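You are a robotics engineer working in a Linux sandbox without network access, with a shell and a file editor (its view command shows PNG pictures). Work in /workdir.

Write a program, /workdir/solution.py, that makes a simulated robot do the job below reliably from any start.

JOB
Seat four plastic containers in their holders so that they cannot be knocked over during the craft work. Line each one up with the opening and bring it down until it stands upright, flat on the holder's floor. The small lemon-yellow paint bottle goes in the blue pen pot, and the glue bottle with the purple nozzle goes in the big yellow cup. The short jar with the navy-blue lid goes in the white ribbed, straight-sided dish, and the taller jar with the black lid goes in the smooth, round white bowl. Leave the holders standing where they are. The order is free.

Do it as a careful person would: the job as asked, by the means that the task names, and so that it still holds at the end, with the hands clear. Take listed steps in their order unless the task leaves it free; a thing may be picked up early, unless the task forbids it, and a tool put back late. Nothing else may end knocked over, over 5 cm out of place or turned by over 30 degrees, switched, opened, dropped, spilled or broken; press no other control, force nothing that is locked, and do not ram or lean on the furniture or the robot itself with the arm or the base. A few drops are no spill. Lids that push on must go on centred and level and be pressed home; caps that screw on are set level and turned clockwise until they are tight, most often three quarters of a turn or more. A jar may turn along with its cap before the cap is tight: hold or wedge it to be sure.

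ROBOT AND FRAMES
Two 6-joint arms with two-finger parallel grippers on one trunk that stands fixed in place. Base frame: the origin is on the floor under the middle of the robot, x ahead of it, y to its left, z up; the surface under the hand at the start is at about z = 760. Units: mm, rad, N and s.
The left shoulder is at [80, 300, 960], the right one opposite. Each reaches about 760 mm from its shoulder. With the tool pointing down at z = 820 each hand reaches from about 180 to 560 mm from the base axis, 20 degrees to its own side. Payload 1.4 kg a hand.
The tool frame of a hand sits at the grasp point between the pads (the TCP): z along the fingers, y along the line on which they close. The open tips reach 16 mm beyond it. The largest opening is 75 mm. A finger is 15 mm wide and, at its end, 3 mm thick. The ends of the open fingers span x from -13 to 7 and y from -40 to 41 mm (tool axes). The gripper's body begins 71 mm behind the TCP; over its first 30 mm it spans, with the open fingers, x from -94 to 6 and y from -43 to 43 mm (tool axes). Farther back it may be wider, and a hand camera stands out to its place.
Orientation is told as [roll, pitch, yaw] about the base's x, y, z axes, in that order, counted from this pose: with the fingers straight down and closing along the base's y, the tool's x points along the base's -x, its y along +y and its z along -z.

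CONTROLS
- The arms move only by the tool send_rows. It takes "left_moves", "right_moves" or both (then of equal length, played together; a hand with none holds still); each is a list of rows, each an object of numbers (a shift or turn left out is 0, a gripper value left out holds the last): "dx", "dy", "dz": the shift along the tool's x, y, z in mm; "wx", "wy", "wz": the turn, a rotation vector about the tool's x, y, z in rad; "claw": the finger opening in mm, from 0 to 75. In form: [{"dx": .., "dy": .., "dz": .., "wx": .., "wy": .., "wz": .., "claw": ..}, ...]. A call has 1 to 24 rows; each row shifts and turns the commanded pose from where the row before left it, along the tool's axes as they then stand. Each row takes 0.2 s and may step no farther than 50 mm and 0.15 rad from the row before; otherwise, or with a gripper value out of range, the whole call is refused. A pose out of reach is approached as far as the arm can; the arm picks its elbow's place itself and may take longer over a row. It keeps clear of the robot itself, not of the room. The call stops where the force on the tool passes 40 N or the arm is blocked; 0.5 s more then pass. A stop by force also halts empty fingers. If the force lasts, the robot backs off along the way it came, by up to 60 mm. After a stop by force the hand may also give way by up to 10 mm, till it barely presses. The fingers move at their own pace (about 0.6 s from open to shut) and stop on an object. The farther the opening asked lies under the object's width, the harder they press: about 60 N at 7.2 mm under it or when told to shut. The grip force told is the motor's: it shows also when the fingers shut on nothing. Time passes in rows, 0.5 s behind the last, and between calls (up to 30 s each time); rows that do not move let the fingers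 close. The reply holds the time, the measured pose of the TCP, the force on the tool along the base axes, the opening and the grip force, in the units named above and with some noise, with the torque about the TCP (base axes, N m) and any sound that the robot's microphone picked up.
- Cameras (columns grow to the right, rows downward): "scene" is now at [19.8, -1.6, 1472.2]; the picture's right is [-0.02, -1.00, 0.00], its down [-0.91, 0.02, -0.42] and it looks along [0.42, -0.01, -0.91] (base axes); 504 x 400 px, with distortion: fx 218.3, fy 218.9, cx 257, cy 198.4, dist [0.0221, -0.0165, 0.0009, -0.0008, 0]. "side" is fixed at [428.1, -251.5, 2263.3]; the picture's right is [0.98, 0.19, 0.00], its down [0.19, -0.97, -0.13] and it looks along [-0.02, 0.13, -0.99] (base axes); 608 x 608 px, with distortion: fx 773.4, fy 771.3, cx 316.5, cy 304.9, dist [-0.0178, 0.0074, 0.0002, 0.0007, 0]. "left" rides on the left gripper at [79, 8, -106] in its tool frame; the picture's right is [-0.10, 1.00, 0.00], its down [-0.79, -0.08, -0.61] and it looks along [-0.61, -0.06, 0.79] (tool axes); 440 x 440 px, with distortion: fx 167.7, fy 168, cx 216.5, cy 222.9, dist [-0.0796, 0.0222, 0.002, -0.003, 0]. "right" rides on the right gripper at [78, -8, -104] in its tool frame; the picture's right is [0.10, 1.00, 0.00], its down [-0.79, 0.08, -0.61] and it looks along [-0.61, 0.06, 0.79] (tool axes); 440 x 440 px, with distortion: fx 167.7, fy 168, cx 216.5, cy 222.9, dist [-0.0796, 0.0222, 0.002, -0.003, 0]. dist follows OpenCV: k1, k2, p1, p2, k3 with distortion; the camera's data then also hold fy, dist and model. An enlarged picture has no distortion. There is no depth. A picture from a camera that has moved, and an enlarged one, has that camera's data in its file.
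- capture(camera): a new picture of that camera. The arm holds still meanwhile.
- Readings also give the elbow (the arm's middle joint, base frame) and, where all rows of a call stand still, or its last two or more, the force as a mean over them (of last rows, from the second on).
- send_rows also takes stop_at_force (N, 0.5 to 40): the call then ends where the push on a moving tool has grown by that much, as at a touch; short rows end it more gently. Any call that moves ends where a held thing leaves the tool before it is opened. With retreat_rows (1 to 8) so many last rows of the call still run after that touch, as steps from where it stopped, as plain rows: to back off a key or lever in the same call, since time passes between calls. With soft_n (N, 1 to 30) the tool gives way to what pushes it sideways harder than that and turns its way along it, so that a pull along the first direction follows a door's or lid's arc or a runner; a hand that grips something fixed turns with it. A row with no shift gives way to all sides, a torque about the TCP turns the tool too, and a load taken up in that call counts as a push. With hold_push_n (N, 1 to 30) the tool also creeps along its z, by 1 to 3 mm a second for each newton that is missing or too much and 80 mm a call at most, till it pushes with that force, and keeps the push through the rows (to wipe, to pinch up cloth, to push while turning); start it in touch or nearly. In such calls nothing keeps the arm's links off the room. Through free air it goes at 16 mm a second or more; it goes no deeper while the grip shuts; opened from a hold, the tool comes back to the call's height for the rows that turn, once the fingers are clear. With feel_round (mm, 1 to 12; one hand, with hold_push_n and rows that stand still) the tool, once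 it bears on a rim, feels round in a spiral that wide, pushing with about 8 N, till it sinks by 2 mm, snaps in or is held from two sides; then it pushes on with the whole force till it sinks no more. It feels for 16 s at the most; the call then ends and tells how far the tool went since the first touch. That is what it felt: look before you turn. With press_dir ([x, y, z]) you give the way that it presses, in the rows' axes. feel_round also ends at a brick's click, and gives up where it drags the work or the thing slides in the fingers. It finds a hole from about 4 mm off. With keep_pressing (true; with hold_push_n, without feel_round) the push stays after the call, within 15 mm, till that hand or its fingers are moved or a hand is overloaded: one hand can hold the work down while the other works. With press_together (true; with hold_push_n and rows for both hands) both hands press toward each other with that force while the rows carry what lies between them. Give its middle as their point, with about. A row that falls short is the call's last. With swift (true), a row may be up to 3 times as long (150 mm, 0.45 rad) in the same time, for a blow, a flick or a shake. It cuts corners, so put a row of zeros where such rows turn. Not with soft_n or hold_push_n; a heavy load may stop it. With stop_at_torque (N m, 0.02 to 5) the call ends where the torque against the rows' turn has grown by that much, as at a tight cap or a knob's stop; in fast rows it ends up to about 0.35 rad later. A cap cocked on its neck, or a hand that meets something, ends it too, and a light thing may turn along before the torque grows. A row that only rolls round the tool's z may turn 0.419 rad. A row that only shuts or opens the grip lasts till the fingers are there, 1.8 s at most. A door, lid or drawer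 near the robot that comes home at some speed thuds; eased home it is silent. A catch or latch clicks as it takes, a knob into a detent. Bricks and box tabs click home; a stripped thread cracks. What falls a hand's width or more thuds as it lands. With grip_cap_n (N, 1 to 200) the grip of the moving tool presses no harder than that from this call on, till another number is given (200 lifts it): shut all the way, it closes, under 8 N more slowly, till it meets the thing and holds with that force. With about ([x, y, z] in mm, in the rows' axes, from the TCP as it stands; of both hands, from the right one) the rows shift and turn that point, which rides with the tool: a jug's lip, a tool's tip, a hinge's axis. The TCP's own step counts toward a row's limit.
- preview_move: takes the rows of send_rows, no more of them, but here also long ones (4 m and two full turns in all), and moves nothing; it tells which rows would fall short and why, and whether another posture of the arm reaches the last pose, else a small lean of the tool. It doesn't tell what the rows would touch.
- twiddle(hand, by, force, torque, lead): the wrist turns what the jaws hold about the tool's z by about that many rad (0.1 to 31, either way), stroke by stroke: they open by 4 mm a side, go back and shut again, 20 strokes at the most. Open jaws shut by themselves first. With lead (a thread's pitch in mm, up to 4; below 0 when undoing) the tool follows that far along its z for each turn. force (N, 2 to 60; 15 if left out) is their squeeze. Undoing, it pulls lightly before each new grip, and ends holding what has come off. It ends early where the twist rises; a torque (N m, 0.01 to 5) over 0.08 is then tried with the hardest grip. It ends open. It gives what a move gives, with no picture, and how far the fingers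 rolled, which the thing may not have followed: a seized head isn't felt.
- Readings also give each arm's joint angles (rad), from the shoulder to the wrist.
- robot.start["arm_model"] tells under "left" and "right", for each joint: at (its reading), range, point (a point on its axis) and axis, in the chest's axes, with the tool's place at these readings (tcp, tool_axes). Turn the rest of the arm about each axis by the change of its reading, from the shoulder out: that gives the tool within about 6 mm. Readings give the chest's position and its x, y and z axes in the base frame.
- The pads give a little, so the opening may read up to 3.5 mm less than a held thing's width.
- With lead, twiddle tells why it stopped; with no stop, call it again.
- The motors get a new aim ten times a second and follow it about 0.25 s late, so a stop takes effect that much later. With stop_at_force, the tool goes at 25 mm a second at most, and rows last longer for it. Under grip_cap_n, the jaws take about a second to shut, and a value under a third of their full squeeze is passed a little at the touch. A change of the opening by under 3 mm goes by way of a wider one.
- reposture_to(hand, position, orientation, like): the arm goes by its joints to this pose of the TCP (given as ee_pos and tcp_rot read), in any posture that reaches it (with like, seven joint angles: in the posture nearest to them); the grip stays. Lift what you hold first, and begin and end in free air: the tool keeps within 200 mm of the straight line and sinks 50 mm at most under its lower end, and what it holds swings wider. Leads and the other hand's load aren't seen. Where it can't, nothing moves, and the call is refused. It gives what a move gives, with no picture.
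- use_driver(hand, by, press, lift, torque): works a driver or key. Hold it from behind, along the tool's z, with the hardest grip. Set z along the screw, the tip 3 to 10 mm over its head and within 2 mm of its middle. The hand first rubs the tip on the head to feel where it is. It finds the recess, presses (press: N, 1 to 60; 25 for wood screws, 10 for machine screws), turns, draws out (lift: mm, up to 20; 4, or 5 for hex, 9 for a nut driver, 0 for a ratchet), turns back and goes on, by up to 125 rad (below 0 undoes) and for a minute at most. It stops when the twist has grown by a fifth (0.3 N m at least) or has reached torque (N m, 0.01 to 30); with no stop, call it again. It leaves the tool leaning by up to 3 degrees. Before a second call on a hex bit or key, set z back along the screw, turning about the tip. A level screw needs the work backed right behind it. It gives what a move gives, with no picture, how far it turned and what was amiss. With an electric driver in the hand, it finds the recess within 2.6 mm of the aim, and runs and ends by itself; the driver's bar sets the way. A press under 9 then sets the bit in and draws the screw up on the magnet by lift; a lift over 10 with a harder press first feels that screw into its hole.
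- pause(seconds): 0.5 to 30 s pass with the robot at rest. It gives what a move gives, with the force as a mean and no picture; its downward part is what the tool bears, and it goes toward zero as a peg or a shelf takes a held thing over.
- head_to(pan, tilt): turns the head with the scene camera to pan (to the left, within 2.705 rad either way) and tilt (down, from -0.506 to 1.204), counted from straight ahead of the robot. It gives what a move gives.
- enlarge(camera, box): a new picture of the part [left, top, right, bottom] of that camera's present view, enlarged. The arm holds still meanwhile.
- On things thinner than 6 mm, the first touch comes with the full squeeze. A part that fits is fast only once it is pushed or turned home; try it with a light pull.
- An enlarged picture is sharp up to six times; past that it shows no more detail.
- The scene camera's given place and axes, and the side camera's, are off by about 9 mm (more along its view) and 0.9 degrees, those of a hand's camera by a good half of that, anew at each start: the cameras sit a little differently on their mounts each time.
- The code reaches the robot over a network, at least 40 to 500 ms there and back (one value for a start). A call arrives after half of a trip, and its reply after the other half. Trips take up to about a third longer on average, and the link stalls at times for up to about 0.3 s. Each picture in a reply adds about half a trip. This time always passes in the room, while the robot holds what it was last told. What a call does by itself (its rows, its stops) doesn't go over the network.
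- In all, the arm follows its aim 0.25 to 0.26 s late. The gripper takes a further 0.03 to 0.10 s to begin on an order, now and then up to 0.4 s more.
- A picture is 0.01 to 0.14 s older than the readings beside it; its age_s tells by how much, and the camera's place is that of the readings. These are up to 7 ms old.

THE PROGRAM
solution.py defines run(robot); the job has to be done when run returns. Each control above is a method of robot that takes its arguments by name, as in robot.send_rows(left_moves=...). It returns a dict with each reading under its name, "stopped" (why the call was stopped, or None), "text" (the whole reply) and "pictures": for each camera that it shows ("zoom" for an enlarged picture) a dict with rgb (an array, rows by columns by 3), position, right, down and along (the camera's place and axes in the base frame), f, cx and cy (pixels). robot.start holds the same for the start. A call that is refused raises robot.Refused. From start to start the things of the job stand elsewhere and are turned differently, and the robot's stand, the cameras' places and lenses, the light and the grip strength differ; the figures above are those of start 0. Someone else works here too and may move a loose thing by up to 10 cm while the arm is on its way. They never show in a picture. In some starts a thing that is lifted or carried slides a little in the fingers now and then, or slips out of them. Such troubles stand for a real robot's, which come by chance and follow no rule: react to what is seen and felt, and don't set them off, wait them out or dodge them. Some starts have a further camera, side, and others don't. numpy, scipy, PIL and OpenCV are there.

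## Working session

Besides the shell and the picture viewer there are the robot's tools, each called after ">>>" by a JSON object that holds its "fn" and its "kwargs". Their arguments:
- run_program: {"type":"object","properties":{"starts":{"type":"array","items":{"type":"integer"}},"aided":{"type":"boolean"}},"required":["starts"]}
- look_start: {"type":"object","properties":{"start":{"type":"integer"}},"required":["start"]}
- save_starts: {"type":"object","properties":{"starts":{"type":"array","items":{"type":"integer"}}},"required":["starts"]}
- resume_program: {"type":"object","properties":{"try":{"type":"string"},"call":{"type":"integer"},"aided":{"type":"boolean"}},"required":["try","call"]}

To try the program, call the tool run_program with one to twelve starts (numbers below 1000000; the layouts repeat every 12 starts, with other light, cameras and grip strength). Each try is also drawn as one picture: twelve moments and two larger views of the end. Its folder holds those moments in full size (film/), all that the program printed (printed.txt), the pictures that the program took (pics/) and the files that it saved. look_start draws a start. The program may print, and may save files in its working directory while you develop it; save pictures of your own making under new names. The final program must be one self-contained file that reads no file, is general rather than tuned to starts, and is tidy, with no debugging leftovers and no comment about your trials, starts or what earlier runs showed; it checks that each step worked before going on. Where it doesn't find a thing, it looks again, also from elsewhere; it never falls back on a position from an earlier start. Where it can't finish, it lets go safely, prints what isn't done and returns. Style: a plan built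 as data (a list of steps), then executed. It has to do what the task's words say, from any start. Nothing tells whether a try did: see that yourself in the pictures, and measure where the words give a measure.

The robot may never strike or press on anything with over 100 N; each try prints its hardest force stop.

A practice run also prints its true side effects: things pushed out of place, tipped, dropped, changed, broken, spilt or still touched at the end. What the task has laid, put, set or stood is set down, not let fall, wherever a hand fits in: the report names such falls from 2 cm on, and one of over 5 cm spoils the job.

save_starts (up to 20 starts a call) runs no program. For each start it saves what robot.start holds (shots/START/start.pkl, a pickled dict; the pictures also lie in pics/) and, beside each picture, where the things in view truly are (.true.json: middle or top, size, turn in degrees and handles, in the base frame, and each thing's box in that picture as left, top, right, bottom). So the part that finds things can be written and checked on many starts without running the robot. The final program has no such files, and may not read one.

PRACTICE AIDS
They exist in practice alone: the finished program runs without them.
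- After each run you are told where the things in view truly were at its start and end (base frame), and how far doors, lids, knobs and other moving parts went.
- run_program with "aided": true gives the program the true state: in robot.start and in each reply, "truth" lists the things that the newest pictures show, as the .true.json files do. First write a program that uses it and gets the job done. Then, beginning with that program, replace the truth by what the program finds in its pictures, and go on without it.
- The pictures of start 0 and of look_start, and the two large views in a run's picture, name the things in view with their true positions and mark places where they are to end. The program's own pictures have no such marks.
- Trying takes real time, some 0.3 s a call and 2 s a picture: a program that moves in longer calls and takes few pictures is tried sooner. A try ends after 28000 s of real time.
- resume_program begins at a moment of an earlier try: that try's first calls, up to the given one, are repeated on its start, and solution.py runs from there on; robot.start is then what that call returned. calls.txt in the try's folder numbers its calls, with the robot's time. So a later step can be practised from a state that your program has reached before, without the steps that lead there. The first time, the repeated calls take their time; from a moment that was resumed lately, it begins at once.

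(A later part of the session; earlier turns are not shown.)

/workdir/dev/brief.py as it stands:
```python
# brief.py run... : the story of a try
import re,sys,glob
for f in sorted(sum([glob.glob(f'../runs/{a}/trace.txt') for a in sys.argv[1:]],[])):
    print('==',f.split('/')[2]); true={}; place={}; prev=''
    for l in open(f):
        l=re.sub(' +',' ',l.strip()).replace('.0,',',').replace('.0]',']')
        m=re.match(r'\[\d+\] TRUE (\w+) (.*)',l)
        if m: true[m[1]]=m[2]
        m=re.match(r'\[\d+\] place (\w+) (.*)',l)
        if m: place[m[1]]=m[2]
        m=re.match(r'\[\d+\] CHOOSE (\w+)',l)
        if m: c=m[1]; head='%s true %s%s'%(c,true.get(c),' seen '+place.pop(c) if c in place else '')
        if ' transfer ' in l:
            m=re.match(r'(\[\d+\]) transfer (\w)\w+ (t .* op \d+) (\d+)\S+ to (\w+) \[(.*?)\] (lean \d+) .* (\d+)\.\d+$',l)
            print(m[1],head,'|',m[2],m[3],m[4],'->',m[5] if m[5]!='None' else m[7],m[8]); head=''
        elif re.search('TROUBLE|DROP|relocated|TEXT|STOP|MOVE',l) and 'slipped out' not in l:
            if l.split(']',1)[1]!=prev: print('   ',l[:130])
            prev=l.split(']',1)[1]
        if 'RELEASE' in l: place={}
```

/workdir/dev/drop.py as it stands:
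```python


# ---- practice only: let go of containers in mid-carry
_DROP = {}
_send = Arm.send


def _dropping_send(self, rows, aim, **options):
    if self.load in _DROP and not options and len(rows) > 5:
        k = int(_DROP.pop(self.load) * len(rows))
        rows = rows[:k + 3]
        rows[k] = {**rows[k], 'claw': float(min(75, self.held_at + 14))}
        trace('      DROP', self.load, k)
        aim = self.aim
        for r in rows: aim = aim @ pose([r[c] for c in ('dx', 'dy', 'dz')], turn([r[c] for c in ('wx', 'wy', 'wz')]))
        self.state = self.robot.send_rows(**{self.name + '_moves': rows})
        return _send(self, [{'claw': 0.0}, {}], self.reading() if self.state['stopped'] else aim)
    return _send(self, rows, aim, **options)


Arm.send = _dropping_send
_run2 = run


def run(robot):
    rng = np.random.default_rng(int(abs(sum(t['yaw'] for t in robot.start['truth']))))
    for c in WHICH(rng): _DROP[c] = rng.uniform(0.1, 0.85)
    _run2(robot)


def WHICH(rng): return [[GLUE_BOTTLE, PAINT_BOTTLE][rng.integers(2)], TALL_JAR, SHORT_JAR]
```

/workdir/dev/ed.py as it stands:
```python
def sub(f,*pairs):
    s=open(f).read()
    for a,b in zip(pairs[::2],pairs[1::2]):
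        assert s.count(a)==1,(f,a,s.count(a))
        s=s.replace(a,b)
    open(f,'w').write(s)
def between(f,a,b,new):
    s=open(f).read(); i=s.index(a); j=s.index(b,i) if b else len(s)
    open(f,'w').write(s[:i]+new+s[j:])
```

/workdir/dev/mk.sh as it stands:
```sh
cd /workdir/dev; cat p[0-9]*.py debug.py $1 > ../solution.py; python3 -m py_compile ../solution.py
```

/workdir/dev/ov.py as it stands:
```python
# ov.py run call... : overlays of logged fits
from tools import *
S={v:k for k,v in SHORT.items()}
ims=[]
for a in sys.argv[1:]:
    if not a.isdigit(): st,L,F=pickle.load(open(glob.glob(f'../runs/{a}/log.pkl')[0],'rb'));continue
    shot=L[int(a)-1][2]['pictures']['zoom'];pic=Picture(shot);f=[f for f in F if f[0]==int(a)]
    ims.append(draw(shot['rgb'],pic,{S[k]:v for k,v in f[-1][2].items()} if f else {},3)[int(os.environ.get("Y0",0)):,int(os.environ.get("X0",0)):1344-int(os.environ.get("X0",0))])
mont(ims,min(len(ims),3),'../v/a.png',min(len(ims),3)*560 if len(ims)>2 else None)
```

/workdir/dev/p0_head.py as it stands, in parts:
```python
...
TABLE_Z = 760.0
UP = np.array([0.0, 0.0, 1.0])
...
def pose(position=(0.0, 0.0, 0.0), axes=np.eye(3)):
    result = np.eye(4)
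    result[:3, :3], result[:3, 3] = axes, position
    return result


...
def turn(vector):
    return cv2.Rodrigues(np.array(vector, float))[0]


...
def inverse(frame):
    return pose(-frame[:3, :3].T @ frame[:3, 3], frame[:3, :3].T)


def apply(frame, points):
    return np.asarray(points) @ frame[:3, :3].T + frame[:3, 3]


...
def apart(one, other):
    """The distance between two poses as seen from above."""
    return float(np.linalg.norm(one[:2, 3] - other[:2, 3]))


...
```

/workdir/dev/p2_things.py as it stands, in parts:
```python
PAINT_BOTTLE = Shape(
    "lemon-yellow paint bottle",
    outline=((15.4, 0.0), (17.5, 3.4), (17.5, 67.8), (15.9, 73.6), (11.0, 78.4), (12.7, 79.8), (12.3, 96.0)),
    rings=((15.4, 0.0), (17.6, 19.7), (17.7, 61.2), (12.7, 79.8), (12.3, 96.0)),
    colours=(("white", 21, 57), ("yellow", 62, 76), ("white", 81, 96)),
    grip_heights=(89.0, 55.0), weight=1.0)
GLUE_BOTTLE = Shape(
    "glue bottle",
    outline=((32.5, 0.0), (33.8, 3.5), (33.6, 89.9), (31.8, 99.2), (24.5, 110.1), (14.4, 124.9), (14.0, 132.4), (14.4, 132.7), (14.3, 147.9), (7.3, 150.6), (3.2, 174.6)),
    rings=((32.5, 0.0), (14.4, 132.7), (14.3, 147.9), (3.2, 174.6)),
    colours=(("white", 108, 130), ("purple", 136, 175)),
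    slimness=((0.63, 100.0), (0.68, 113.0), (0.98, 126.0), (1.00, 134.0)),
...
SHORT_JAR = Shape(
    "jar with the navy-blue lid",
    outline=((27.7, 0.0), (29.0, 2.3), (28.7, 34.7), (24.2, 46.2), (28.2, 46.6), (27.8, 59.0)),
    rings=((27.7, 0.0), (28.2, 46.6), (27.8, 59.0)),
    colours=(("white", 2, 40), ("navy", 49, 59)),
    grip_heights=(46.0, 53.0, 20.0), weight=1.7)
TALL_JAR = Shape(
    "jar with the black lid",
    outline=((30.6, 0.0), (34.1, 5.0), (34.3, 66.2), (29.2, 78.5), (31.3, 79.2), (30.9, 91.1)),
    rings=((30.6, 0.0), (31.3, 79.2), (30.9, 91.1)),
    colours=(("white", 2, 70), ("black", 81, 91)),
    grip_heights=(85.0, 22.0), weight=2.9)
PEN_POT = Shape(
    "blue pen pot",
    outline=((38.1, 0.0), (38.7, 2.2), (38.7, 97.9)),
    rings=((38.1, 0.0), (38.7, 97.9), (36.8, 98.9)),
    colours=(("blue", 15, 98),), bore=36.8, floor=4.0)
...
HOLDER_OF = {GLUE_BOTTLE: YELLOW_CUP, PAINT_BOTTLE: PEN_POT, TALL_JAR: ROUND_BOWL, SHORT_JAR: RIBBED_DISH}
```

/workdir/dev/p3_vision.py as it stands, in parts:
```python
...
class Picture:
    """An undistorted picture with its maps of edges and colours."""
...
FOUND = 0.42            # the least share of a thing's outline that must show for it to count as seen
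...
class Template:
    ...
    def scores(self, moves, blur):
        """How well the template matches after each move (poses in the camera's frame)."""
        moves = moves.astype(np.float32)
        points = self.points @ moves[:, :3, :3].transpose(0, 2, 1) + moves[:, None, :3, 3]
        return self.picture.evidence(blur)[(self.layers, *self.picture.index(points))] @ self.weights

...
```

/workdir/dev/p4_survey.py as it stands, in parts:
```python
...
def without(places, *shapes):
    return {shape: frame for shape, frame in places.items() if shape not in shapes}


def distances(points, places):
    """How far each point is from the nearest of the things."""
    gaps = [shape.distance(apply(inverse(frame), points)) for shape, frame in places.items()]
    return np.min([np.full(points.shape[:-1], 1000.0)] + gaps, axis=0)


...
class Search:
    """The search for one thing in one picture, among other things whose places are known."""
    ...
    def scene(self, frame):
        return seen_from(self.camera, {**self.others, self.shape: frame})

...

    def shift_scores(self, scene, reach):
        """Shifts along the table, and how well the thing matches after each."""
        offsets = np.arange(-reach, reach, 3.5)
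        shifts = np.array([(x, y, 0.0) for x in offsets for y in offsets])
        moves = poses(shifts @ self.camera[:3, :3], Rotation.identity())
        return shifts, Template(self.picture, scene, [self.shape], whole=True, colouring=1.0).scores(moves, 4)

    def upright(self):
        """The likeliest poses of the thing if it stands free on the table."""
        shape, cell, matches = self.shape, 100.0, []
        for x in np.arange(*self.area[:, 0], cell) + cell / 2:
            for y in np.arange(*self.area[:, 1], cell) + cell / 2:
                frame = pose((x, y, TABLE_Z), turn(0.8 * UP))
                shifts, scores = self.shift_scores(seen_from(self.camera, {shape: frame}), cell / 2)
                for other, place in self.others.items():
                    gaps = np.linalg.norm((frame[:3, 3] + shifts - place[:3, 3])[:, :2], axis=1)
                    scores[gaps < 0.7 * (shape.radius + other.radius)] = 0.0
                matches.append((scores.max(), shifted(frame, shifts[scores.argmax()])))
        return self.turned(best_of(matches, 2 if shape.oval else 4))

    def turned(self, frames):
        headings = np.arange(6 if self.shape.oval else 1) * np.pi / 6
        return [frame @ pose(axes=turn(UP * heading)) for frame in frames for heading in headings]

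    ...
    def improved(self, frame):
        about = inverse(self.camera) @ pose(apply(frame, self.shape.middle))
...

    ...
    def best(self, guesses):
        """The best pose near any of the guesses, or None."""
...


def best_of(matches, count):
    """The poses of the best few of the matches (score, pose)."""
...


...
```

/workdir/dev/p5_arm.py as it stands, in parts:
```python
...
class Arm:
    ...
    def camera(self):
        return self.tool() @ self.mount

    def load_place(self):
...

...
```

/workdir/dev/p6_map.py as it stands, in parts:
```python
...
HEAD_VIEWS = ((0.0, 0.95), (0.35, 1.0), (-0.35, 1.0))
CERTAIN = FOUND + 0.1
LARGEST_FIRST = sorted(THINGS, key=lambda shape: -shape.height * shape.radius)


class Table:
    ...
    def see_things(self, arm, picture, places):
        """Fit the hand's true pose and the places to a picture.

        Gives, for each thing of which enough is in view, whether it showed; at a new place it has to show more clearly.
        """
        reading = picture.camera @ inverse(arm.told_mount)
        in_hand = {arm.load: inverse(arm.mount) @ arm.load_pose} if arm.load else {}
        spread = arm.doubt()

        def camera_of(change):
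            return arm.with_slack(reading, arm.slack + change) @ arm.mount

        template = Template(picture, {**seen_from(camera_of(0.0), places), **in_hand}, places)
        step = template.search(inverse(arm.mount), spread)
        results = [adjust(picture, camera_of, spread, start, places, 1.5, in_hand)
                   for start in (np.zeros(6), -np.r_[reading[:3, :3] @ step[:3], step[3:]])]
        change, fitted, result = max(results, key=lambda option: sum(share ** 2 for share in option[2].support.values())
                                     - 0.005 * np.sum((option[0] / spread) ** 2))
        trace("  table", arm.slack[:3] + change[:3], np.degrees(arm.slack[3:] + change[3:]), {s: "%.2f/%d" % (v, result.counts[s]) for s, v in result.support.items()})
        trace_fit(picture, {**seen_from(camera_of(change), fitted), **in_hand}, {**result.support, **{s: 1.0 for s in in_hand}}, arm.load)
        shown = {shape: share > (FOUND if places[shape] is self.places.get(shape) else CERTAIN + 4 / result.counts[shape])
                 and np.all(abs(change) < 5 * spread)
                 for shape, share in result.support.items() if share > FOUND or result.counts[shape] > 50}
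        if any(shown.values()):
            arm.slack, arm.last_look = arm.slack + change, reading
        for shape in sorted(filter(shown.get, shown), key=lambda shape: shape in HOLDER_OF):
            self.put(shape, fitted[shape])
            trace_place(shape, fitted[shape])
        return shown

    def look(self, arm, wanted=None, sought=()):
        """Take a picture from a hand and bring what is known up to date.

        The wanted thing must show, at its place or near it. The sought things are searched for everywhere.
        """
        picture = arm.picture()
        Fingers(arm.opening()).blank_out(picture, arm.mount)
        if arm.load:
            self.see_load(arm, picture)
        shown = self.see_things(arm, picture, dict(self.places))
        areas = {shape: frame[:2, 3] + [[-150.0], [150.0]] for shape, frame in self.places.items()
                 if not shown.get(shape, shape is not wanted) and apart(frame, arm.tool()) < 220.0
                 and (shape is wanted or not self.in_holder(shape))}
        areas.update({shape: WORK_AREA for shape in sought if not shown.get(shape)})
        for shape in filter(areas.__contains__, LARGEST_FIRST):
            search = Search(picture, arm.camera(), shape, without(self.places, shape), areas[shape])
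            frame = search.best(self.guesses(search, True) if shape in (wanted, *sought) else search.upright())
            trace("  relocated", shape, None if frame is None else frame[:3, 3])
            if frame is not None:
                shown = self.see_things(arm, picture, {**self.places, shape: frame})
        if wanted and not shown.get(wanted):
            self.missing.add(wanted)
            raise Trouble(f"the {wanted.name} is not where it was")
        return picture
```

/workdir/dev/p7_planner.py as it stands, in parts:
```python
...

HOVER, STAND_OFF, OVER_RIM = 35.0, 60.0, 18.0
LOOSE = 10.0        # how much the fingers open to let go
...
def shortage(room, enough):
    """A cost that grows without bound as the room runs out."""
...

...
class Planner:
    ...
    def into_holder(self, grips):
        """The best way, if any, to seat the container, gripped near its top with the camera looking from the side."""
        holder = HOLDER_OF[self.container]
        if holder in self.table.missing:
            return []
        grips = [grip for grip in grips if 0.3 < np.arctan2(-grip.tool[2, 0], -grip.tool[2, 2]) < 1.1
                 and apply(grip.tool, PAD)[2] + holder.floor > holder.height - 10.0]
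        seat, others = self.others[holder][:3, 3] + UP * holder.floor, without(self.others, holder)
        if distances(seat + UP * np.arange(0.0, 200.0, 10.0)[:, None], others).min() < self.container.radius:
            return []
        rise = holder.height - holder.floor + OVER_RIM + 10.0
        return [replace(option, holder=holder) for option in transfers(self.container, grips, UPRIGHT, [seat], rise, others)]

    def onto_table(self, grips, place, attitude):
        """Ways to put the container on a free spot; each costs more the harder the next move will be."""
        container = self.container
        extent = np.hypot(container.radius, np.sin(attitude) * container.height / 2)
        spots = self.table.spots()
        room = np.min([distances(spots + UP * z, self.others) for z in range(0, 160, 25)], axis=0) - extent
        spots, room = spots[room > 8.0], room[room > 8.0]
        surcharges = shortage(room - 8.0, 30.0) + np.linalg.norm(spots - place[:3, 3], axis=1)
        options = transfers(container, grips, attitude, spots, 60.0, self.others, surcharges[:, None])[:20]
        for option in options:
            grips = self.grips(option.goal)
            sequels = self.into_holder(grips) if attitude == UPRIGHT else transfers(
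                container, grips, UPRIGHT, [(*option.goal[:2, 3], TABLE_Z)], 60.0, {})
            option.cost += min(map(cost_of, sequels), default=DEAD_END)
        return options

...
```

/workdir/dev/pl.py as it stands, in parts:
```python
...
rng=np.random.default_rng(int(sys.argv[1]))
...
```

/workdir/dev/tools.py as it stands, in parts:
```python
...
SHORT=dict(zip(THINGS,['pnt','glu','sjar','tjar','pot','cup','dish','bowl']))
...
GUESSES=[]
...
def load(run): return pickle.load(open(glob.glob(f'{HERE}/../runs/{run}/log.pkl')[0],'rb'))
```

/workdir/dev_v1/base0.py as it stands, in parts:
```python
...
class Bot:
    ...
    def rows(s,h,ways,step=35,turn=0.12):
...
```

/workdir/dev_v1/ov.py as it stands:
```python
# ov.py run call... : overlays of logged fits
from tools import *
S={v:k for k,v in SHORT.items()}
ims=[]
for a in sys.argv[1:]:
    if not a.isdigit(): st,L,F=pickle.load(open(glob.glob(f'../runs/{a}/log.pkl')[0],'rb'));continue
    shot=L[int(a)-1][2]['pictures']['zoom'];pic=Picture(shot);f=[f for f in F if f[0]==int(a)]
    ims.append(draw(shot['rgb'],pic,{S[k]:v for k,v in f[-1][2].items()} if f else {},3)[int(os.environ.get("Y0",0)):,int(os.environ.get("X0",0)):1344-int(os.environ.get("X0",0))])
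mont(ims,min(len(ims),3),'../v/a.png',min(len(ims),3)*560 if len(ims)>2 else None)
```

```bash
cd /workdir/dev && grep -h -E "^\[(24|27|106|200|202)\].*(table|reloc)" ../runs/017_start10/trace.txt | cut -c1-150;  grep -h -E "^\[(22|24|181|203|206)\].*(table|reloc)" ../runs/017_start9/trace.txt | cut -c1-150; python3 ov.py 017_start10 24 106 202 017_start9 24 206 181
```

```text
[24]   table [ 7.9 16.4 -2.6] [-1.   1.5 -0.7] cup=0.02/136 pot=0.79/133
[24]   relocated cup None
[27]   table [ 8.4 16.7 -2.1] [-1.1  1.4 -0.6] cup=0.01/207 pot=0.79/139
[27]   relocated cup [ 477.4 -277.3  760. ]
[27]   table [ 9.2 17.5 -2.4] [-1.1  1.5 -0.6] cup=0.70/173 pot=0.78/137
[106]   table [ 9.6 14.1 -6.8] [ 1.8  1.  -1.9] cup=0.79/148 glu=0.84/18 pot=0.10/239
[106]   relocated pot [ 604.8 -103.6  760. ]
[106]   table [ 9.  14.6 -6. ] [ 1.8  1.  -1.8] cup=0.80/148 glu=0.83/19 pot=0.52/252
[200]   table [ 6.3 13.7 -0. ] [ 1.2 -1.  -1.4] bowl=0.03/230 dish=0.70/163 sjar=0.70/77
[200]   relocated bowl None
[202]   table [ 6.9 13.5  0.4] [ 1.2 -0.9 -1.4] bowl=0.04/240 dish=0.69/167 sjar=0.71/88
[202]   relocated bowl None
[22]   table [-12.1  10.5   2.9] [-1.6 -0.3 -0.4] cup=0.03/101 pot=0.68/49
[22]   relocated cup None
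[24]   table [-11.9  11.2   2.9] [-1.6 -0.3 -0.4] cup=0.02/142 pot=0.67/21
[24]   relocated cup None
[181]   table [ 5.3 14.5 -2.7] [-0.6  0.5 -1.3] bowl=0.40/119 dish=0.72/119 sjar=0.03/97 pot=0.79/127 pnt=0.72/74 tjar=0.32/108
[181]   relocated bowl None
[181]   relocated sjar [431.9 186.5 760. ]
[181]   table [ 4.8 14.3 -2.4] [-0.7  0.5 -1.3] bowl=0.40/118 dish=0.73/119 sjar=0.73/97 pot=0.79/127 pnt=0.76/74 tjar=0.32/108
[203]   table [-4.7  4.7  3.6] [-2.3 -0.6 -2. ] dish=0.05/276 pot=0.65/16
[203]   relocated dish [562.5  44.7 760. ]
[203]   table [-4.   4.   2.2] [-2.3 -0.7 -2. ] dish=0.50/268
[206]   table [-4.   4.7  4. ] [-2.3 -0.6 -2. ] dish=0.06/245
[206]   relocated dish [561.7  44.2 760. ]
[206]   table [-2.7  2.2  1. ] [-2.3 -0.7 -2. ] dish=0.47/232
```

View /workdir/v/a.png

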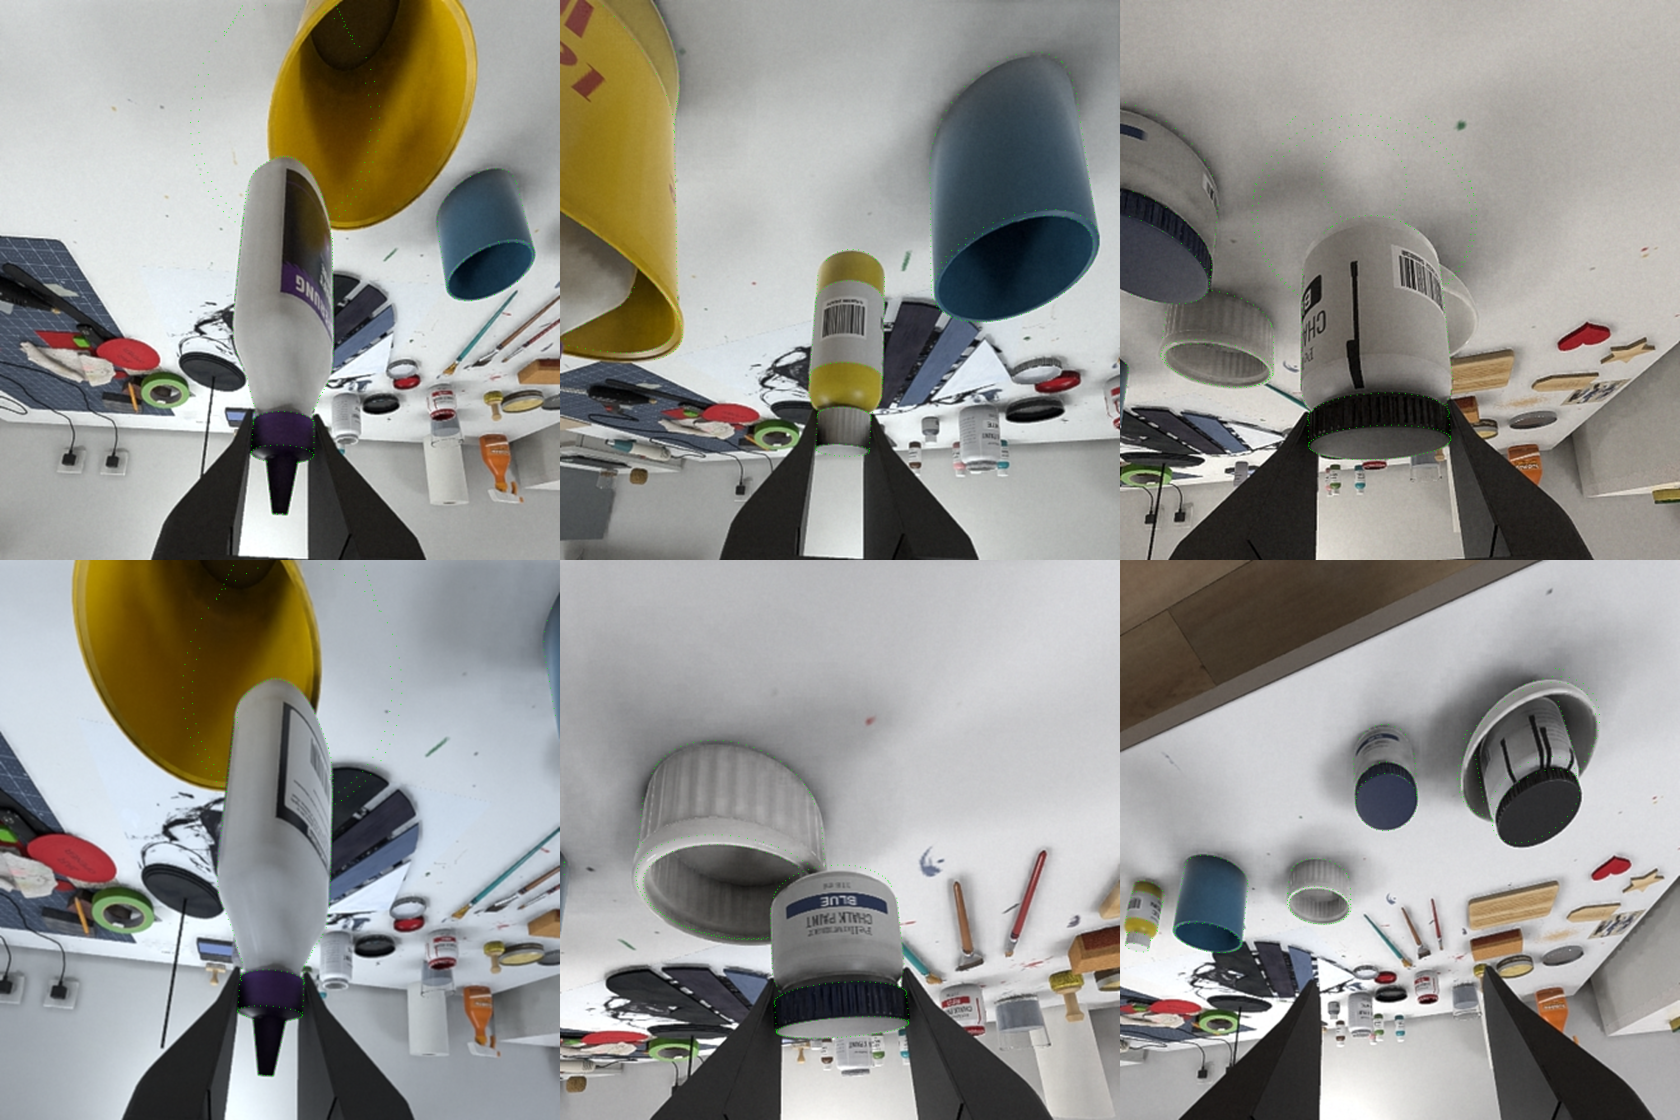

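```bash
cd /workdir/dev && python3 - <<'E'
from ed import *
sub('p4_survey.py','''    def shift_scores(self, scene, reach):
        """Shifts along the table, and how well the thing matches after each."""
        offsets = np.arange(-reach, reach, 3.5)
''','''    def shift_scores(self, scene, reach):
        """Shifts along the table, and how well the thing matches after each."""
        offsets = np.arange(-reach, reach, 3.5)
        blur = 4 if np.linalg.norm(apply(scene[self.shape], self.shape.middle)) > 300.0 else 8
''','colouring=1.0).scores(moves, 4)','colouring=1.0).scores(moves, blur)',
'        return self.turned(best_of(matches, 2 if shape.oval else 4))','        return [self.improved(frame) for frame in self.turned(best_of(matches, 2 if shape.oval else 4))]',
'''        shape, cell, matches = self.shape, 100.0, []
''','''        shape, cell, matches = self.shape, min(np.ptp(self.area[:, 1]) / 6, 100.0), []
''',
'''                    scores[gaps < 0.7 * (shape.radius + other.radius)] = 0.0
''','''                    scores[(gaps < 0.7 * (shape.radius + other.radius)) & (place[2, 3] < TABLE_Z + 15.0)] = 0.0
''')
sub('p6_map.py','''            search = Search(picture, arm.camera(), shape, without(self.places, shape), areas[shape])
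''','''            others = {**without(self.places, shape), **({arm.load: arm.load_place()} if arm.load else {})}
            search = Search(picture, arm.camera(), shape, others, areas[shape])
''')
E
cat > reloc.py <<'E'
# how well the search near a wrong place works in hand pictures, and what false matches score
from tools import *
S={v:k for k,v in SHORT.items()}; rng=np.random.default_rng(0); rows=[]
for run in sys.argv[1:]:
    st,L,F=load(run)
    for i,free,sc,sup in F[::3]:
        if L[i-1][1].get('camera')=='scene': continue
        pic=Picture(L[i-1][2]['pictures']['zoom']); pic.free=np.unpackbits(free)[:pic.free.size].reshape(pic.free.shape)
        sc={S[k]:v for k,v in sc.items()}; cam=pose([0,0,760],turn(.8*UP))@inverse(sc[PEN_POT]); W={k:cam@v for k,v in sc.items()}
        tool=apply(cam,[0,0,130])
        cand=[s for s in W if SHORT[s] in sup and SHORT[s]!=sup['held'] and abs(W[s][2,3]-760)<1 and not any(o is not s and SHORT[o]!=sup['held'] and apart(W[o],W[s])<30 for o in W)]
        if not cand: continue
        s=min(cand,key=lambda s:np.linalg.norm(W[s][:2,3]-tool[:2]))
        se=Search(pic,cam,s,without(W,s),W[s][:2,3]+rng.uniform(-70,70,2)+[[-150.],[150.]]); GUESSES.clear(); t0=time.time()
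        f=se.best(se.upright()); ok=f is not None and apart(f,W[s])<6; dt=time.time()-t0
        g=max(GUESSES,key=lambda g:g[5])
        rows.append(('T' if ok else 'MISS',SHORT[s],g[2],g[4],run,i,dt))
        for side in (-1,1):
            se.area=W[s][:2,3]+[0,side*190]+[[-150.],[150.]]; GUESSES.clear(); f=se.best(se.upright())
            if f is not None and apart(f,W[s])>15: g=max([g for g in GUESSES if g[3]>.3],key=lambda g:g[5]); rows.append(('F',SHORT[s],g[2],g[4],run,i,0))
for r in rows: print('%s %s %.2f %d %s %d %.1f'%r)
E
(python3 reloc.py 015_start20 015_start21 015_start22 015_start23 > a.txt & python3 reloc.py 015_start26 015_start27 015_start28 015_start29 > b.txt; wait); cat a.txt b.txt > c.txt; grep -c ^T c.txt; grep ^MISS c.txt; echo; grep ^T c.txt | sort -k3 -n | head -14; echo; grep ^F c.txt | sort -k3 -n -r | head -24
```

```text
86
MISS cup 0.14 183 015_start20 23 0.8
MISS dish 0.20 259 015_start20 53 1.0
MISS bowl 0.30 154 015_start20 101 0.8
MISS bowl 0.21 162 015_start21 97 0.8
MISS dish 0.41 91 015_start21 139 0.8
MISS pot 0.43 148 015_start22 71 0.8
MISS bowl 0.37 174 015_start22 121 0.6
MISS bowl 0.23 230 015_start23 102 0.8
MISS cup 0.22 134 015_start26 24 0.8
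MISS dish 0.31 153 015_start26 72 0.7
MISS bowl 0.32 160 015_start26 102 0.7
MISS bowl 0.24 157 015_start27 98 0.8
MISS dish 0.28 165 015_start27 117 0.8
MISS bowl 0.28 184 015_start28 100 0.8
MISS cup 0.25 179 015_start29 23 0.7
MISS bowl 0.29 106 015_start29 88 0.7

T cup 0.39 214 015_start22 22 0.7
T pot 0.42 206 015_start26 54 0.8
T cup 0.46 195 015_start21 22 0.8
T cup 0.49 154 015_start23 22 0.8
T dish 0.53 262 015_start23 127 0.9
T dish 0.56 290 015_start27 124 1.1
T dish 0.57 235 015_start29 124 0.8
T dish 0.57 253 015_start21 147 0.8
T dish 0.57 270 015_start22 169 0.7
T dish 0.59 269 015_start26 134 0.9
T dish 0.59 273 015_start28 127 0.8
T dish 0.62 248 015_start20 127 0.9
T tjar 0.63 212 015_start29 83 0.8
T bowl 0.64 232 015_start27 88 0.7

F pot 0.49 133 015_start22 71 0.0
F tjar 0.47 60 015_start28 83 0.0
F dish 0.45 101 015_start21 139 0.0
F dish 0.43 94 015_start21 139 0.0
F dish 0.41 75 015_start23 127 0.0
F dish 0.41 134 015_start26 72 0.0
F bowl 0.41 162 015_start26 102 0.0
F dish 0.40 64 015_start28 120 0.0
F dish 0.39 166 015_start27 124 0.0
F bowl 0.39 174 015_start22 121 0.0
F bowl 0.39 153 015_start20 91 0.0
F bowl 0.39 140 015_start29 88 0.0
F dish 0.38 126 015_start20 127 0.0
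F dish 0.37 136 015_start21 68 0.0
F cup 0.37 133 015_start27 31 0.0
F dish 0.36 141 015_start23 67 0.0
F dish 0.36 119 015_start27 70 0.0
F dish 0.36 107 015_start22 169 0.0
F dish 0.35 156 015_start28 120 0.0
F cup 0.34 149 015_start26 34 0.0
F bowl 0.34 159 015_start29 94 0.0
F dish 0.33 183 015_start21 52 0.0
F bowl 0.33 193 015_start22 121 0.0
F bowl 0.33 181 015_start20 91 0.0
```

```bash
cd /workdir/dev && grep -h "slid " ../runs/012_start15/trace.txt ../runs/01[67]_*/trace.txt | cut -c1-100; python3 - <<'E'
from ed import *
sub('p6_map.py','''        shown = {shape: share > (FOUND if places[shape] is self.places.get(shape) else CERTAIN + 4 / result.counts[shape])
                 and np.all(abs(change) < 5 * spread)
''','''        shown = {shape: share > FOUND + (-0.06 if places[shape] is self.places.get(shape) else 12 / result.counts[shape])
                 and np.all(abs(change) < 5 * spread)
''')
sub('p7_planner.py','35.0, 60.0, 18.0','35.0, 60.0, 25.0','holder.floor + OVER_RIM + 10.0','holder.floor + OVER_RIM + 5.0',
'''        surcharges = shortage(room - 8.0, 30.0) + np.linalg.norm(spots - place[:3, 3], axis=1)
''','''        strays = {shape: frame for shape, frame in self.others.items() if shape in self.table.missing}
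        surcharges = (shortage(room - 8.0, 30.0) + np.linalg.norm(spots - place[:3, 3], axis=1)
                      + 50.0 * np.maximum(MOST_MOVED + extent - distances(spots, strays), 0.0))
''')
sub('p6_map.py','[[-150.0], [150.0]]','[[-MOST_MOVED], [MOST_MOVED]]','CERTAIN = FOUND + 0.1\n','CERTAIN = FOUND + 0.1\nMOST_MOVED = 140.0      # how far from its last place a thing is looked for first\n')
sub('drop.py','''    if self.load in _DROP and not options and len(rows) > 5:
        k = int(_DROP.pop(self.load) * len(rows))
''','''    if self.load in _DROP and len(rows) > 2 and (options and _TXT and _STAGE[0] > 0 if LATE else not options and len(rows) > 5):
        k = int(_DROP.pop(self.load) * len(rows))
''','''    return _send(self, rows, aim, **options)
''','''    _STAGE[0] = _STAGE[0] + 1 if self.load and not options else _STAGE[0] * bool(self.load)
    return _send(self, rows, aim, **options)
''','_DROP = {}','_DROP, _STAGE, LATE = {}, [0], True',"def WHICH(rng): return [[GLUE_BOTTLE, PAINT_BOTTLE][rng.integers(2)], TALL_JAR, SHORT_JAR]","def WHICH(rng): return list(HOLDER_OF)")
E
python3 pl.py 1 12 normal; sh mk.sh drop.py
```

```text
[20]   track slid [4.5 0.  4.6] [-0.3  0.3 -0.2] glu=0.76 glu=0.40 265
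[54]   track slid [ 3.8 -0.3  3. ] [-0.2  0.8  0.2] pnt=0.77 pnt=0.39 193
[116]   track slid [14.   0.3 13.6] [ 0.2  0.8 -0.2] sjar=0.66 sjar=0.36 165
[178]   track slid [-2.2  0.6  4. ] [-0.2 -0.6  0. ] sjar=0.71 sjar=0.55 sjar=159
[296]   track slid [-1.9  0.7  3.7] [-0.1 -1.3 -0. ] sjar=0.66 sjar=0.45 sjar=158
[310]   track slid [ 4.5  0.7 -3.7] [-0.  -0.8 -0.1] sjar=0.82 sjar=0.60 sjar=94
[57]   track slid [-0.1 -2.8 -0.5] [-0.6 -0.2  1.1] pnt=0.81 pnt=0.56 pnt=185
[141]   track slid [-2.1  0.8  3.6] [-0.3 -0.9  0.1] sjar=0.65 sjar=0.49 sjar=171
[118]   track slid [-1.  -1.7 -0.8] [-0.6 -0.9  0.8] pnt=0.78 pnt=0.63 pnt=198
0 r t35 h139 1->SEAT 2 (0s) | r t35 h89 1->SEAT 2 (0s) | l t35 h85 1->SEAT 2 (0s) | l t35 h46 2->SEAT 4 (0s)
2 r t45 h139 9->SEAT 19 (0s) | r t45 h89 9->SEAT 19 (0s) | l t35 h85 1->SEAT 3 (0s) | l t35 h46 1->SEAT 2 (0s)
4 r t35 h139 1->SEAT 3 (0s) | r t35 h89 2->SEAT 3 (0s) | l t35 h85 2->SEAT 3 (0s) | l t35 h46 1->SEAT 2 (0s)
6 r t40 h139 1->SEAT 3 (0s) | r t40 h89 2->SEAT 4 (0s) | l t35 h85 2->SEAT 4 (0s) | l t40 h46 1->SEAT 3 (0s)
10 r t35 h139 1->SEAT 2 (0s) | r t40 h89 1->SEAT 3 (0s) | l t35 h85 1->SEAT 2 (0s) | l t35 h46 1->SEAT 2 (0s)
11 r t40 h139 1->SEAT 3 (0s) | r t35 h89 1->SEAT 3 (0s) | l t35 h85 1->SEAT 2 (0s) | l t35 h46 2->SEAT 4 (0s)
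14 r t45 h139 9->SEAT 19 (0s) | r t45 h89 9->SEAT 19 (0s) | l t35 h85 1->SEAT 3 (0s) | l t35 h46 1->SEAT 2 (0s)
15 r t40 h139 2->SEAT 5 (0s) | r t40 h89 3->SEAT 4 (0s) | l t35 h85 2->SEAT 4 (0s) | l t40 h46 1->SEAT 3 (0s)
5 r t35 h139 1->SEAT 2 (0s) | r t35 h89 1->SEAT 2 (0s) | l t35 h85 2->SEAT 3 (0s) | l t35 h46 2->SEAT 3 (0s)
7 r t35 h139 1->SEAT 2 (0s) | r t35 h89 1->SEAT 3 (0s) | l t35 h85 1->SEAT 2 (0s) | l t35 h46 2->SEAT 3 (0s)
8 r t40 h139 1->SEAT 3 (0s) | l t40 h89 1->SEAT 2 (0s) | l t35 h85 2->SEAT 3 (0s) | l t35 h46 1->SEAT 3 (0s)
9 r t35 h139 1->SEAT 3 (0s) | r t35 h89 2->SEAT 3 (0s) | l t35 h85 1->SEAT 2 (0s) | l t40 h46 57->SEAT 59 (0s)
```

>>> {"fn": "run_program", "kwargs": {"starts": [2,3,11,12], "aided": true}}

```text
start 2: the program ran to its end; ended at 631 s after 323 calls; force stops 0; side effects: none; picture: runs/018_start2/film.png
truly, at the start (base frame, mm): paint bottle middle [531.0, -54.0, 806.0], turned -102.0 degrees; pen pot middle [618.0, -137.0, 809.0], turned 177.0 degrees; blue paint jar middle [480.0, 130.0, 788.0], turned -90.0 degrees; mixing dish middle [600.0, 87.0, 783.0], turned -127.0 degrees; glue bottle middle [427.0, -143.0, 847.0], turned 141.0 degrees; yellow cup middle [581.0, -336.0, 835.0], turned -60.0 degrees; black paint jar middle [491.0, 310.0, 804.0], turned -88.0 degrees; bead bowl middle [622.0, 241.0, 785.0], turned -76.0 degrees; black paint lid middle [491.0, 310.0, 845.0], turned -88.0 degrees; blue paint lid middle [480.0, 130.0, 813.0], turned -90.0 degrees; bottle cap middle [531.0, -54.0, 848.0], turned -102.0 degrees; small wooden heart middle [729.0, 410.0, 763.0], turned -80.0 degrees; pine plaque middle [780.0, 270.0, 766.0], turned -90.0 degrees; wooden star middle [793.0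, 476.0, 763.0], turned -70.0 degrees
truly, at the end (base frame, mm): paint bottle middle [623.0, -136.0, 810.0], turned -156.0 degrees; pen pot middle [618.0, -137.0, 809.0], turned 177.0 degrees; blue paint jar middle [602.0, 85.0, 796.0], turned -85.0 degrees; mixing dish middle [600.0, 87.0, 783.0], turned -127.0 degrees; glue bottle middle [562.0, -309.0, 883.0], turned 120.0 degrees; yellow cup middle [562.0, -309.0, 835.0], turned -53.0 degrees; black paint jar middle [622.0, 241.0, 818.0], turned -109.0 degrees; bead bowl middle [622.0, 241.0, 785.0], turned -76.0 degrees
carry: the glue bottle slipped out of the fingers
lower: the right hand does not line up
carry: the lemon-yellow paint bottle slipped out of the fingers
lift: the lemon-yellow paint bottle slipped out of the fingers
carry: the jar with the black lid slipped out of the fingers
carry: the jar with the navy-blue lid slipped out of the fingers

start 3: the program ran to its end; ended at 1000 s after 448 calls; force stops 0; side effects: yellow cup tipped; wood glue tipped; yellow cup was pushed out of place; wood glue was dropped, not set down; picture: runs/018_start3/film.png
truly, at the start (base frame, mm): paint bottle middle [441.0, 8.0, 806.0], turned -36.0 degrees; pen pot middle [592.0, -109.0, 809.0], turned 48.0 degrees; blue paint jar middle [480.0, 130.0, 788.0], turned -90.0 degrees; mixing dish middle [624.0, 110.0, 783.0], turned -127.0 degrees; glue bottle middle [573.0, -228.0, 847.0], turned -148.0 degrees; yellow cup middle [549.0, -379.0, 835.0], turned -173.0 degrees; black paint jar middle [481.0, 395.0, 804.0], turned -51.0 degrees; bead bowl middle [487.0, 269.0, 785.0], turned -175.0 degrees; black paint lid middle [481.0, 395.0, 845.0], turned -51.0 degrees; blue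 paint lid middle [480.0, 130.0, 813.0], turned -90.0 degrees; bottle cap middle [441.0, 8.0, 848.0], turned -36.0 degrees; small wooden heart middle [729.0, 410.0, 763.0], turned -80.0 degrees; pine plaque middle [780.0, 270.0, 766.0], turned -90.0 degrees; wooden star middle [793.0, 476.0, 763.0], turned -70.0 degrees
truly, at the end (base frame, mm): paint bottle middle [595.0, -110.0, 810.0], turned -48.0 degrees; pen pot middle [592.0, -109.0, 809.0], turned 48.0 degrees; blue paint jar middle [622.0, 111.0, 796.0], turned -92.0 degrees; mixing dish middle [624.0, 110.0, 783.0], turned -127.0 degrees; glue bottle middle [493.0, -409.0, 782.0], turned -52.0 degrees; yellow cup middle [592.0, -330.0, 804.0], turned 159.0 degrees; black paint jar middle [487.0, 269.0, 818.0], turned -70.0 degrees; bead bowl middle [487.0, 269.0, 785.0], turned -175.0 degrees; black paint lid middle [487.0, 269.0, 859.0], turned -70.0 degrees
carry: the glue bottle slipped out of the fingers
find: the yellow cup was not found
carry: the lemon-yellow paint bottle slipped out of the fingers
carry: the jar with the black lid slipped out of the fingers
carry: the jar with the navy-blue lid slipped out of the fingers
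find: the yellow cup was not found
find: the yellow cup was not found
find: the yellow cup was not found
find: the yellow cup was not found
find: the yellow cup was not found
find: the yellow cup was not found
Not done: the glue bottle is not seated in the yellow cup.

start 11: the program ran to its end; ended at 648 s after 331 calls; force stops 0; side effects: none; picture: runs/018_start11/film.png
truly, at the start (base frame, mm): paint bottle middle [393.0, -36.0, 806.0], turned 156.0 degrees; pen pot middle [535.0, -67.0, 809.0], turned -29.0 degrees; blue paint jar middle [430.0, 130.0, 788.0], turned -90.0 degrees; mixing dish middle [544.0, 56.0, 783.0], turned -70.0 degrees; glue bottle middle [403.0, -256.0, 847.0], turned -31.0 degrees; yellow cup middle [537.0, -286.0, 835.0], turned -173.0 degrees; black paint jar middle [427.0, 382.0, 804.0], turned 3.0 degrees; bead bowl middle [603.0, 286.0, 785.0], turned -96.0 degrees; black paint lid middle [427.0, 382.0, 845.0], turned 3.0 degrees; blue paint lid middle [430.0, 130.0, 813.0], turned -90.0 degrees; bottle cap middle [393.0, -36.0, 848.0], turned 156.0 degrees; small wooden heart middle [679.0, 410.0, 763.0], turned -80.0 degrees; pine plaque middle [730.0, 270.0, 766.0], turned -90.0 degrees; wooden star middle [743.0, 476.0, 763.0], turned -70.0 degrees; fine brush middle [749.0, 141.0, 764.0], turned -2.0 degrees; wooden tag middle [810.0, 420.0, 763.0], turned -102.0 degrees
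truly, at the end (base frame, mm): paint bottle middle [539.0, -66.0, 810.0], turned 105.0 degrees; pen pot middle [535.0, -67.0, 809.0], turned -29.0 degrees; blue paint jar middle [545.0, 57.0, 796.0], turned -98.0 degrees; mixing dish middle [544.0, 56.0, 783.0], turned -70.0 degrees; glue bottle middle [518.0, -288.0, 884.0], turned -51.0 degrees; yellow cup middle [519.0, -288.0, 835.0], turned -176.0 degrees; black paint jar middle [603.0, 285.0, 818.0], turned -6.0 degrees; bead bowl middle [603.0, 285.0, 785.0], turned -96.0 degrees
carry: the glue bottle slipped out of the fingers
approach: the glue bottle is not where it was
carry: the lemon-yellow paint bottle slipped out of the fingers
carry: the jar with the black lid slipped out of the fingers
carry: the jar with the navy-blue lid slipped out of the fingers
approach: the glue bottle is not where it was
lower: the yellow cup has moved

start 12: the program ran to its end; ended at 1114 s after 455 calls; force stops 0; side effects: yellow cup tipped; wood glue tipped; yellow cup was pushed out of place; picture: runs/018_start12/film.png
truly, at the start (base frame, mm): paint bottle middle [423.0, 22.0, 806.0], turned 131.0 degrees; pen pot middle [552.0, -121.0, 809.0], turned 76.0 degrees; blue paint jar middle [430.0, 130.0, 788.0], turned -90.0 degrees; mixing dish middle [549.0, 76.0, 783.0], turned 47.0 degrees; glue bottle middle [390.0, -71.0, 847.0], turned 177.0 degrees; yellow cup middle [514.0, -398.0, 835.0], turned 78.0 degrees; black paint jar middle [408.0, 361.0, 804.0], turned -92.0 degrees; bead bowl middle [575.0, 293.0, 785.0], turned -85.0 degrees; black paint lid middle [408.0, 361.0, 845.0], turned -92.0 degrees; blue paint lid middle [430.0, 130.0, 813.0], turned -90.0 degrees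; bottle cap middle [423.0, 22.0, 848.0], turned 131.0 degrees; small wooden heart middle [679.0, 410.0, 763.0], turned -80.0 degrees; pine plaque middle [730.0, 270.0, 766.0], turned -90.0 degrees; wooden star middle [743.0, 476.0, 763.0], turned -70.0 degrees; fine brush middle [749.0, 141.0, 764.0], turned -2.0 degrees; slatted wooden heart middle [829.0, -218.0, 764.0], turned 154.0 degrees
truly, at the end (base frame, mm): paint bottle middle [553.0, -121.0, 810.0], turned 149.0 degrees; pen pot middle [552.0, -121.0, 809.0], turned 76.0 degrees; blue paint jar middle [552.0, 74.0, 796.0], turned -82.0 degrees; mixing dish middle [549.0, 76.0, 783.0], turned 47.0 degrees; glue bottle middle [349.0, -544.0, 781.0], turned 120.0 degrees; yellow cup middle [463.0, -476.0, 804.0], turned -28.0 degrees; black paint jar middle [575.0, 293.0, 818.0], turned -88.0 degrees; bead bowl middle [575.0, 293.0, 785.0], turned -85.0 degrees
carry: the glue bottle slipped out of the fingers
find: the yellow cup was not found
carry: the lemon-yellow paint bottle slipped out of the fingers
carry: the jar with the black lid slipped out of the fingers
carry: the jar with the navy-blue lid slipped out of the fingers
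find: the yellow cup was not found
find: the yellow cup was not found
find: the yellow cup was not found
find: the yellow cup was not found
find: the yellow cup was not found
find: the yellow cup was not found
Not done: the glue bottle is not seated in the yellow cup.
```

```bash
cd /workdir/dev && python3 brief.py 018_start2 018_start11 | grep -v -e thud -e DROP -e "true None"; grep -h -B32 "not line up" ../runs/018_start2/trace.txt | grep -v -e edge | cut -c1-130;
```

```text
== 018_start11
[33] glu true [535, -282, 882] 4 | r t 45 h 139 op 75 3 -> cup 6
    [38] relocated glu [ 546.8 -281.6 796. ]
    [38] TROUBLE the glue bottle is not where it was
[71] pnt true [533, -63, 810] 0 | r t 35 h 89 op 37 1226 -> pot 1234
[136] tjar true [602, 283, 817] 13 -9.00 | l t 35 h 85 op 75 0 -> bowl 0
    [140] relocated tjar [614.1 285. 772.8]
[140]  | l t 35 h 85 op 75 10 -> bowl 10
[199] sjar true [553, 54, 796] 0 | l t 35 h 53 op 75 610 -> dish 611
[234] glu true [535, -282, 882] 4 | r t 45 h 139 op 75 2 -> cup 6
    [239] relocated glu [ 546.1 -285.5 796. ]
    [239] TROUBLE the glue bottle is not where it was
[247] glu true [535, -282, 882] 4 | r t 45 h 139 op 75 1 -> cup 4
    [269] relocated cup [ 543.7 -292.1 760. ]
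    [271] relocated cup [ 534.2 -290.5 760. ]
    [271] TROUBLE the yellow cup has moved
[273]  | r t 38 h 139 op 75 0 -> lean 0 247
    [275] relocated pot None
[295] glu true [425, -160, 847] 0 | r t 40 h 139 op 75 2 -> cup 5
== 018_start2
[33] glu true [580, -339, 883] 3 | r t 50 h 139 op 75 21 -> cup 43
    [62] relocated pot [ 634.9 -157.7 760. ]
    [62] TROUBLE the right hand does not line up
[64]  | r t 45 h 141 op 75 0 -> lean 0 259
    [66] relocated cup [ 565.6 -318.3 760. ]
[112] pnt true [617, -136, 810] 0 | r t 45 h 89 op 37 1571 -> pot 1932
    [126] STOP stopped in row 15 (right hand): the held thing left the tool; the commanded pose is now the measured one
[159] tjar true [622, 241, 818] 1 | l t 35 h 85 op 75 1 -> bowl 2
[217] sjar true [603, 87, 796] 0 | l t 35 h 53 op 75 610 -> dish 611
[250] glu true [466, -189, 847] 0 | r t 45 h 139 op 75 8 -> cup 17
[287] pnt true [615, -142, 810] 0 | r t 45 h 89 op 37 1958 -> pot 1965
[53]       TRUE glu [573.0, -330.0, 898.0] 6 
[53]       TRUE cup [572.0, -325.0, 835.0] 0 
[54]   track stay [0.  0.1 0. ] [-0.1  0.3  0. ] glu=0.44 glu=0.44 glu=130
[54]   table [  3.7 -10.    1.2] [-1.5 -2.   3.1] cup=0.71/320 pot=0.15/24
[54]  miss [ 5.9 -8.8 -0.9] [-0.1  0.5 -0. ] 9.83 28.80
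[55]       TRUE glu [570.0, -322.0, 898.0] 5 
[55]       TRUE cup [568.0, -320.0, 835.0] 0 
[56]       TRUE glu [569.0, -320.0, 897.0] 5 
[56]       TRUE cup [567.0, -317.0, 835.0] 0 
[57]   track stay [0.  0.1 0. ] [-0.1  0.4  0.1] glu=0.46 glu=0.46 glu=131
[57]   table [  7.4 -14.2   1. ] [-1.4 -1.9  3.1] cup=0.70/322 pot=0.02/38
[57]  miss [ 6.2 -6.7 -1.3] [-0.1  0.3  0.1] 8.20 28.80
[58]       TRUE glu [563.0, -317.0, 899.0] 5 
[58]       TRUE cup [563.0, -313.0, 835.0] 0 
[59]   track stay [-0.   0.1 -0. ] [-0.1  0.4  0.1] glu=0.49 glu=0.49 glu=133
[59]   table [ 10.  -18.3   1.1] [-1.4 -1.9  3. ] cup=0.69/315 pot=0.02/48
[59]  miss [ 4.  -6.9  1. ] [-0.1  0.3  0.1] 7.14 28.80
[60]       TRUE glu [560.0, -312.0, 899.0] 4 
[60]       TRUE cup [560.0, -309.0, 835.0] 0 
[61]       TRUE glu [560.0, -311.0, 899.0] 4 
[62]   track stay [ 0.   0.1 -0. ] [-0.1  0.3  0.1] glu=0.51 glu=0.51 glu=130
[62]   table [ 12.2 -21.3   1.4] [-1.4 -1.9  3. ] cup=0.70/316 pot=0.03/56
[62]   relocated pot [ 634.9 -157.7  760. ]
[62]   table [ 12.4 -21.5   1.3] [-1.4 -1.9  3.1] cup=0.70/316 pot=0.77/94
[62]  miss [ 3.8 -5.3  0.4] [-0.1  0.2  0. ] 6.01 28.80
[62] TROUBLE the right hand does not line up
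```

```bash
cd /workdir/dev && grep -h -B34 "has moved" ../runs/018_start11/trace.txt | grep -v -e edge | cut -c1-130;
```

```text
[261]       TRUE glu [533.0, -291.0, 1011.0] 6 
[262]   track slid [-0.   0.2  0. ] [0.6 0.1 0.9] glu=0.43 glu=0.42 glu=240
[262]   table [10.  -4.4 10.3] [ 0.2 -5.  -7.2] cup=0.62/196 pot=0.73/73 pnt=0.83/17
[262]  miss [-0.2  0.9  3.3] [ 0.3 -0.6 -0.1] 2.18 28.90
[262] LOWER glu
[263]       TRUE glu [533.0, -291.0, 949.0] 6 
[264]       TRUE glu [532.0, -292.0, 949.0] 6 
[264]       TRUE cup [538.0, -289.0, 835.0] 0 
[265]   track stay [-0.  0. -0.] [0. 0. 0.] glu=0.48 glu=0.48 glu=196
[265]   table [10.  -5.3  9.7] [ 0.1 -5.2 -7.1] cup=0.62/287 pot=0.75/71
[265]  miss [ 0.2 -0.9 -0. ] [-0.1 -0.5  0.1] 1.41 28.90
[266]       TRUE glu [534.0, -292.0, 901.0] 6 
[266]       TRUE cup [531.0, -288.0, 835.0] 0 
[267]       TRUE glu [534.0, -292.0, 899.0] 6 
[268]       TRUE glu [533.0, -292.0, 898.0] 6 
[268]       TRUE cup [529.0, -288.0, 835.0] 0 
[269]   track stay [ 0.   0.  -0.1] [-0.1  0.2  0. ] glu=0.44 glu=0.44 glu=130
[269]   table [12.8 -4.7  7.4] [ 0.1 -5.1 -7.1] cup=0.35/342 pot=0.67/68
[269]   relocated cup [ 543.7 -292.1  760. ]
[269]   table [11.9 -4.9  9.1] [ 0.2 -5.3 -7.2] cup=0.67/346 pot=0.69/68
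[269]  miss [10.9 -1.4 -0.7] [-0.1 -0.   0. ] 10.98 28.90
[270]       TRUE glu [521.0, -292.0, 899.0] 6 
[270]       TRUE cup [518.0, -287.0, 835.0] 0 
[271]   track stay [ 0.1  0.  -0.1] [-0.1  0.1  0.1] glu=0.46 glu=0.46 glu=129
[271]   table [13.7 -4.1  8. ] [ 0.2 -5.3 -7.2] cup=0.34/336 pot=0.68/81
[271]   relocated cup [ 534.2 -290.5  760. ]
[271]   table [13.4 -4.4  9.4] [ 0.3 -5.3 -7.3] cup=0.68/345 pot=0.71/80
[271] TROUBLE the yellow cup has moved
```

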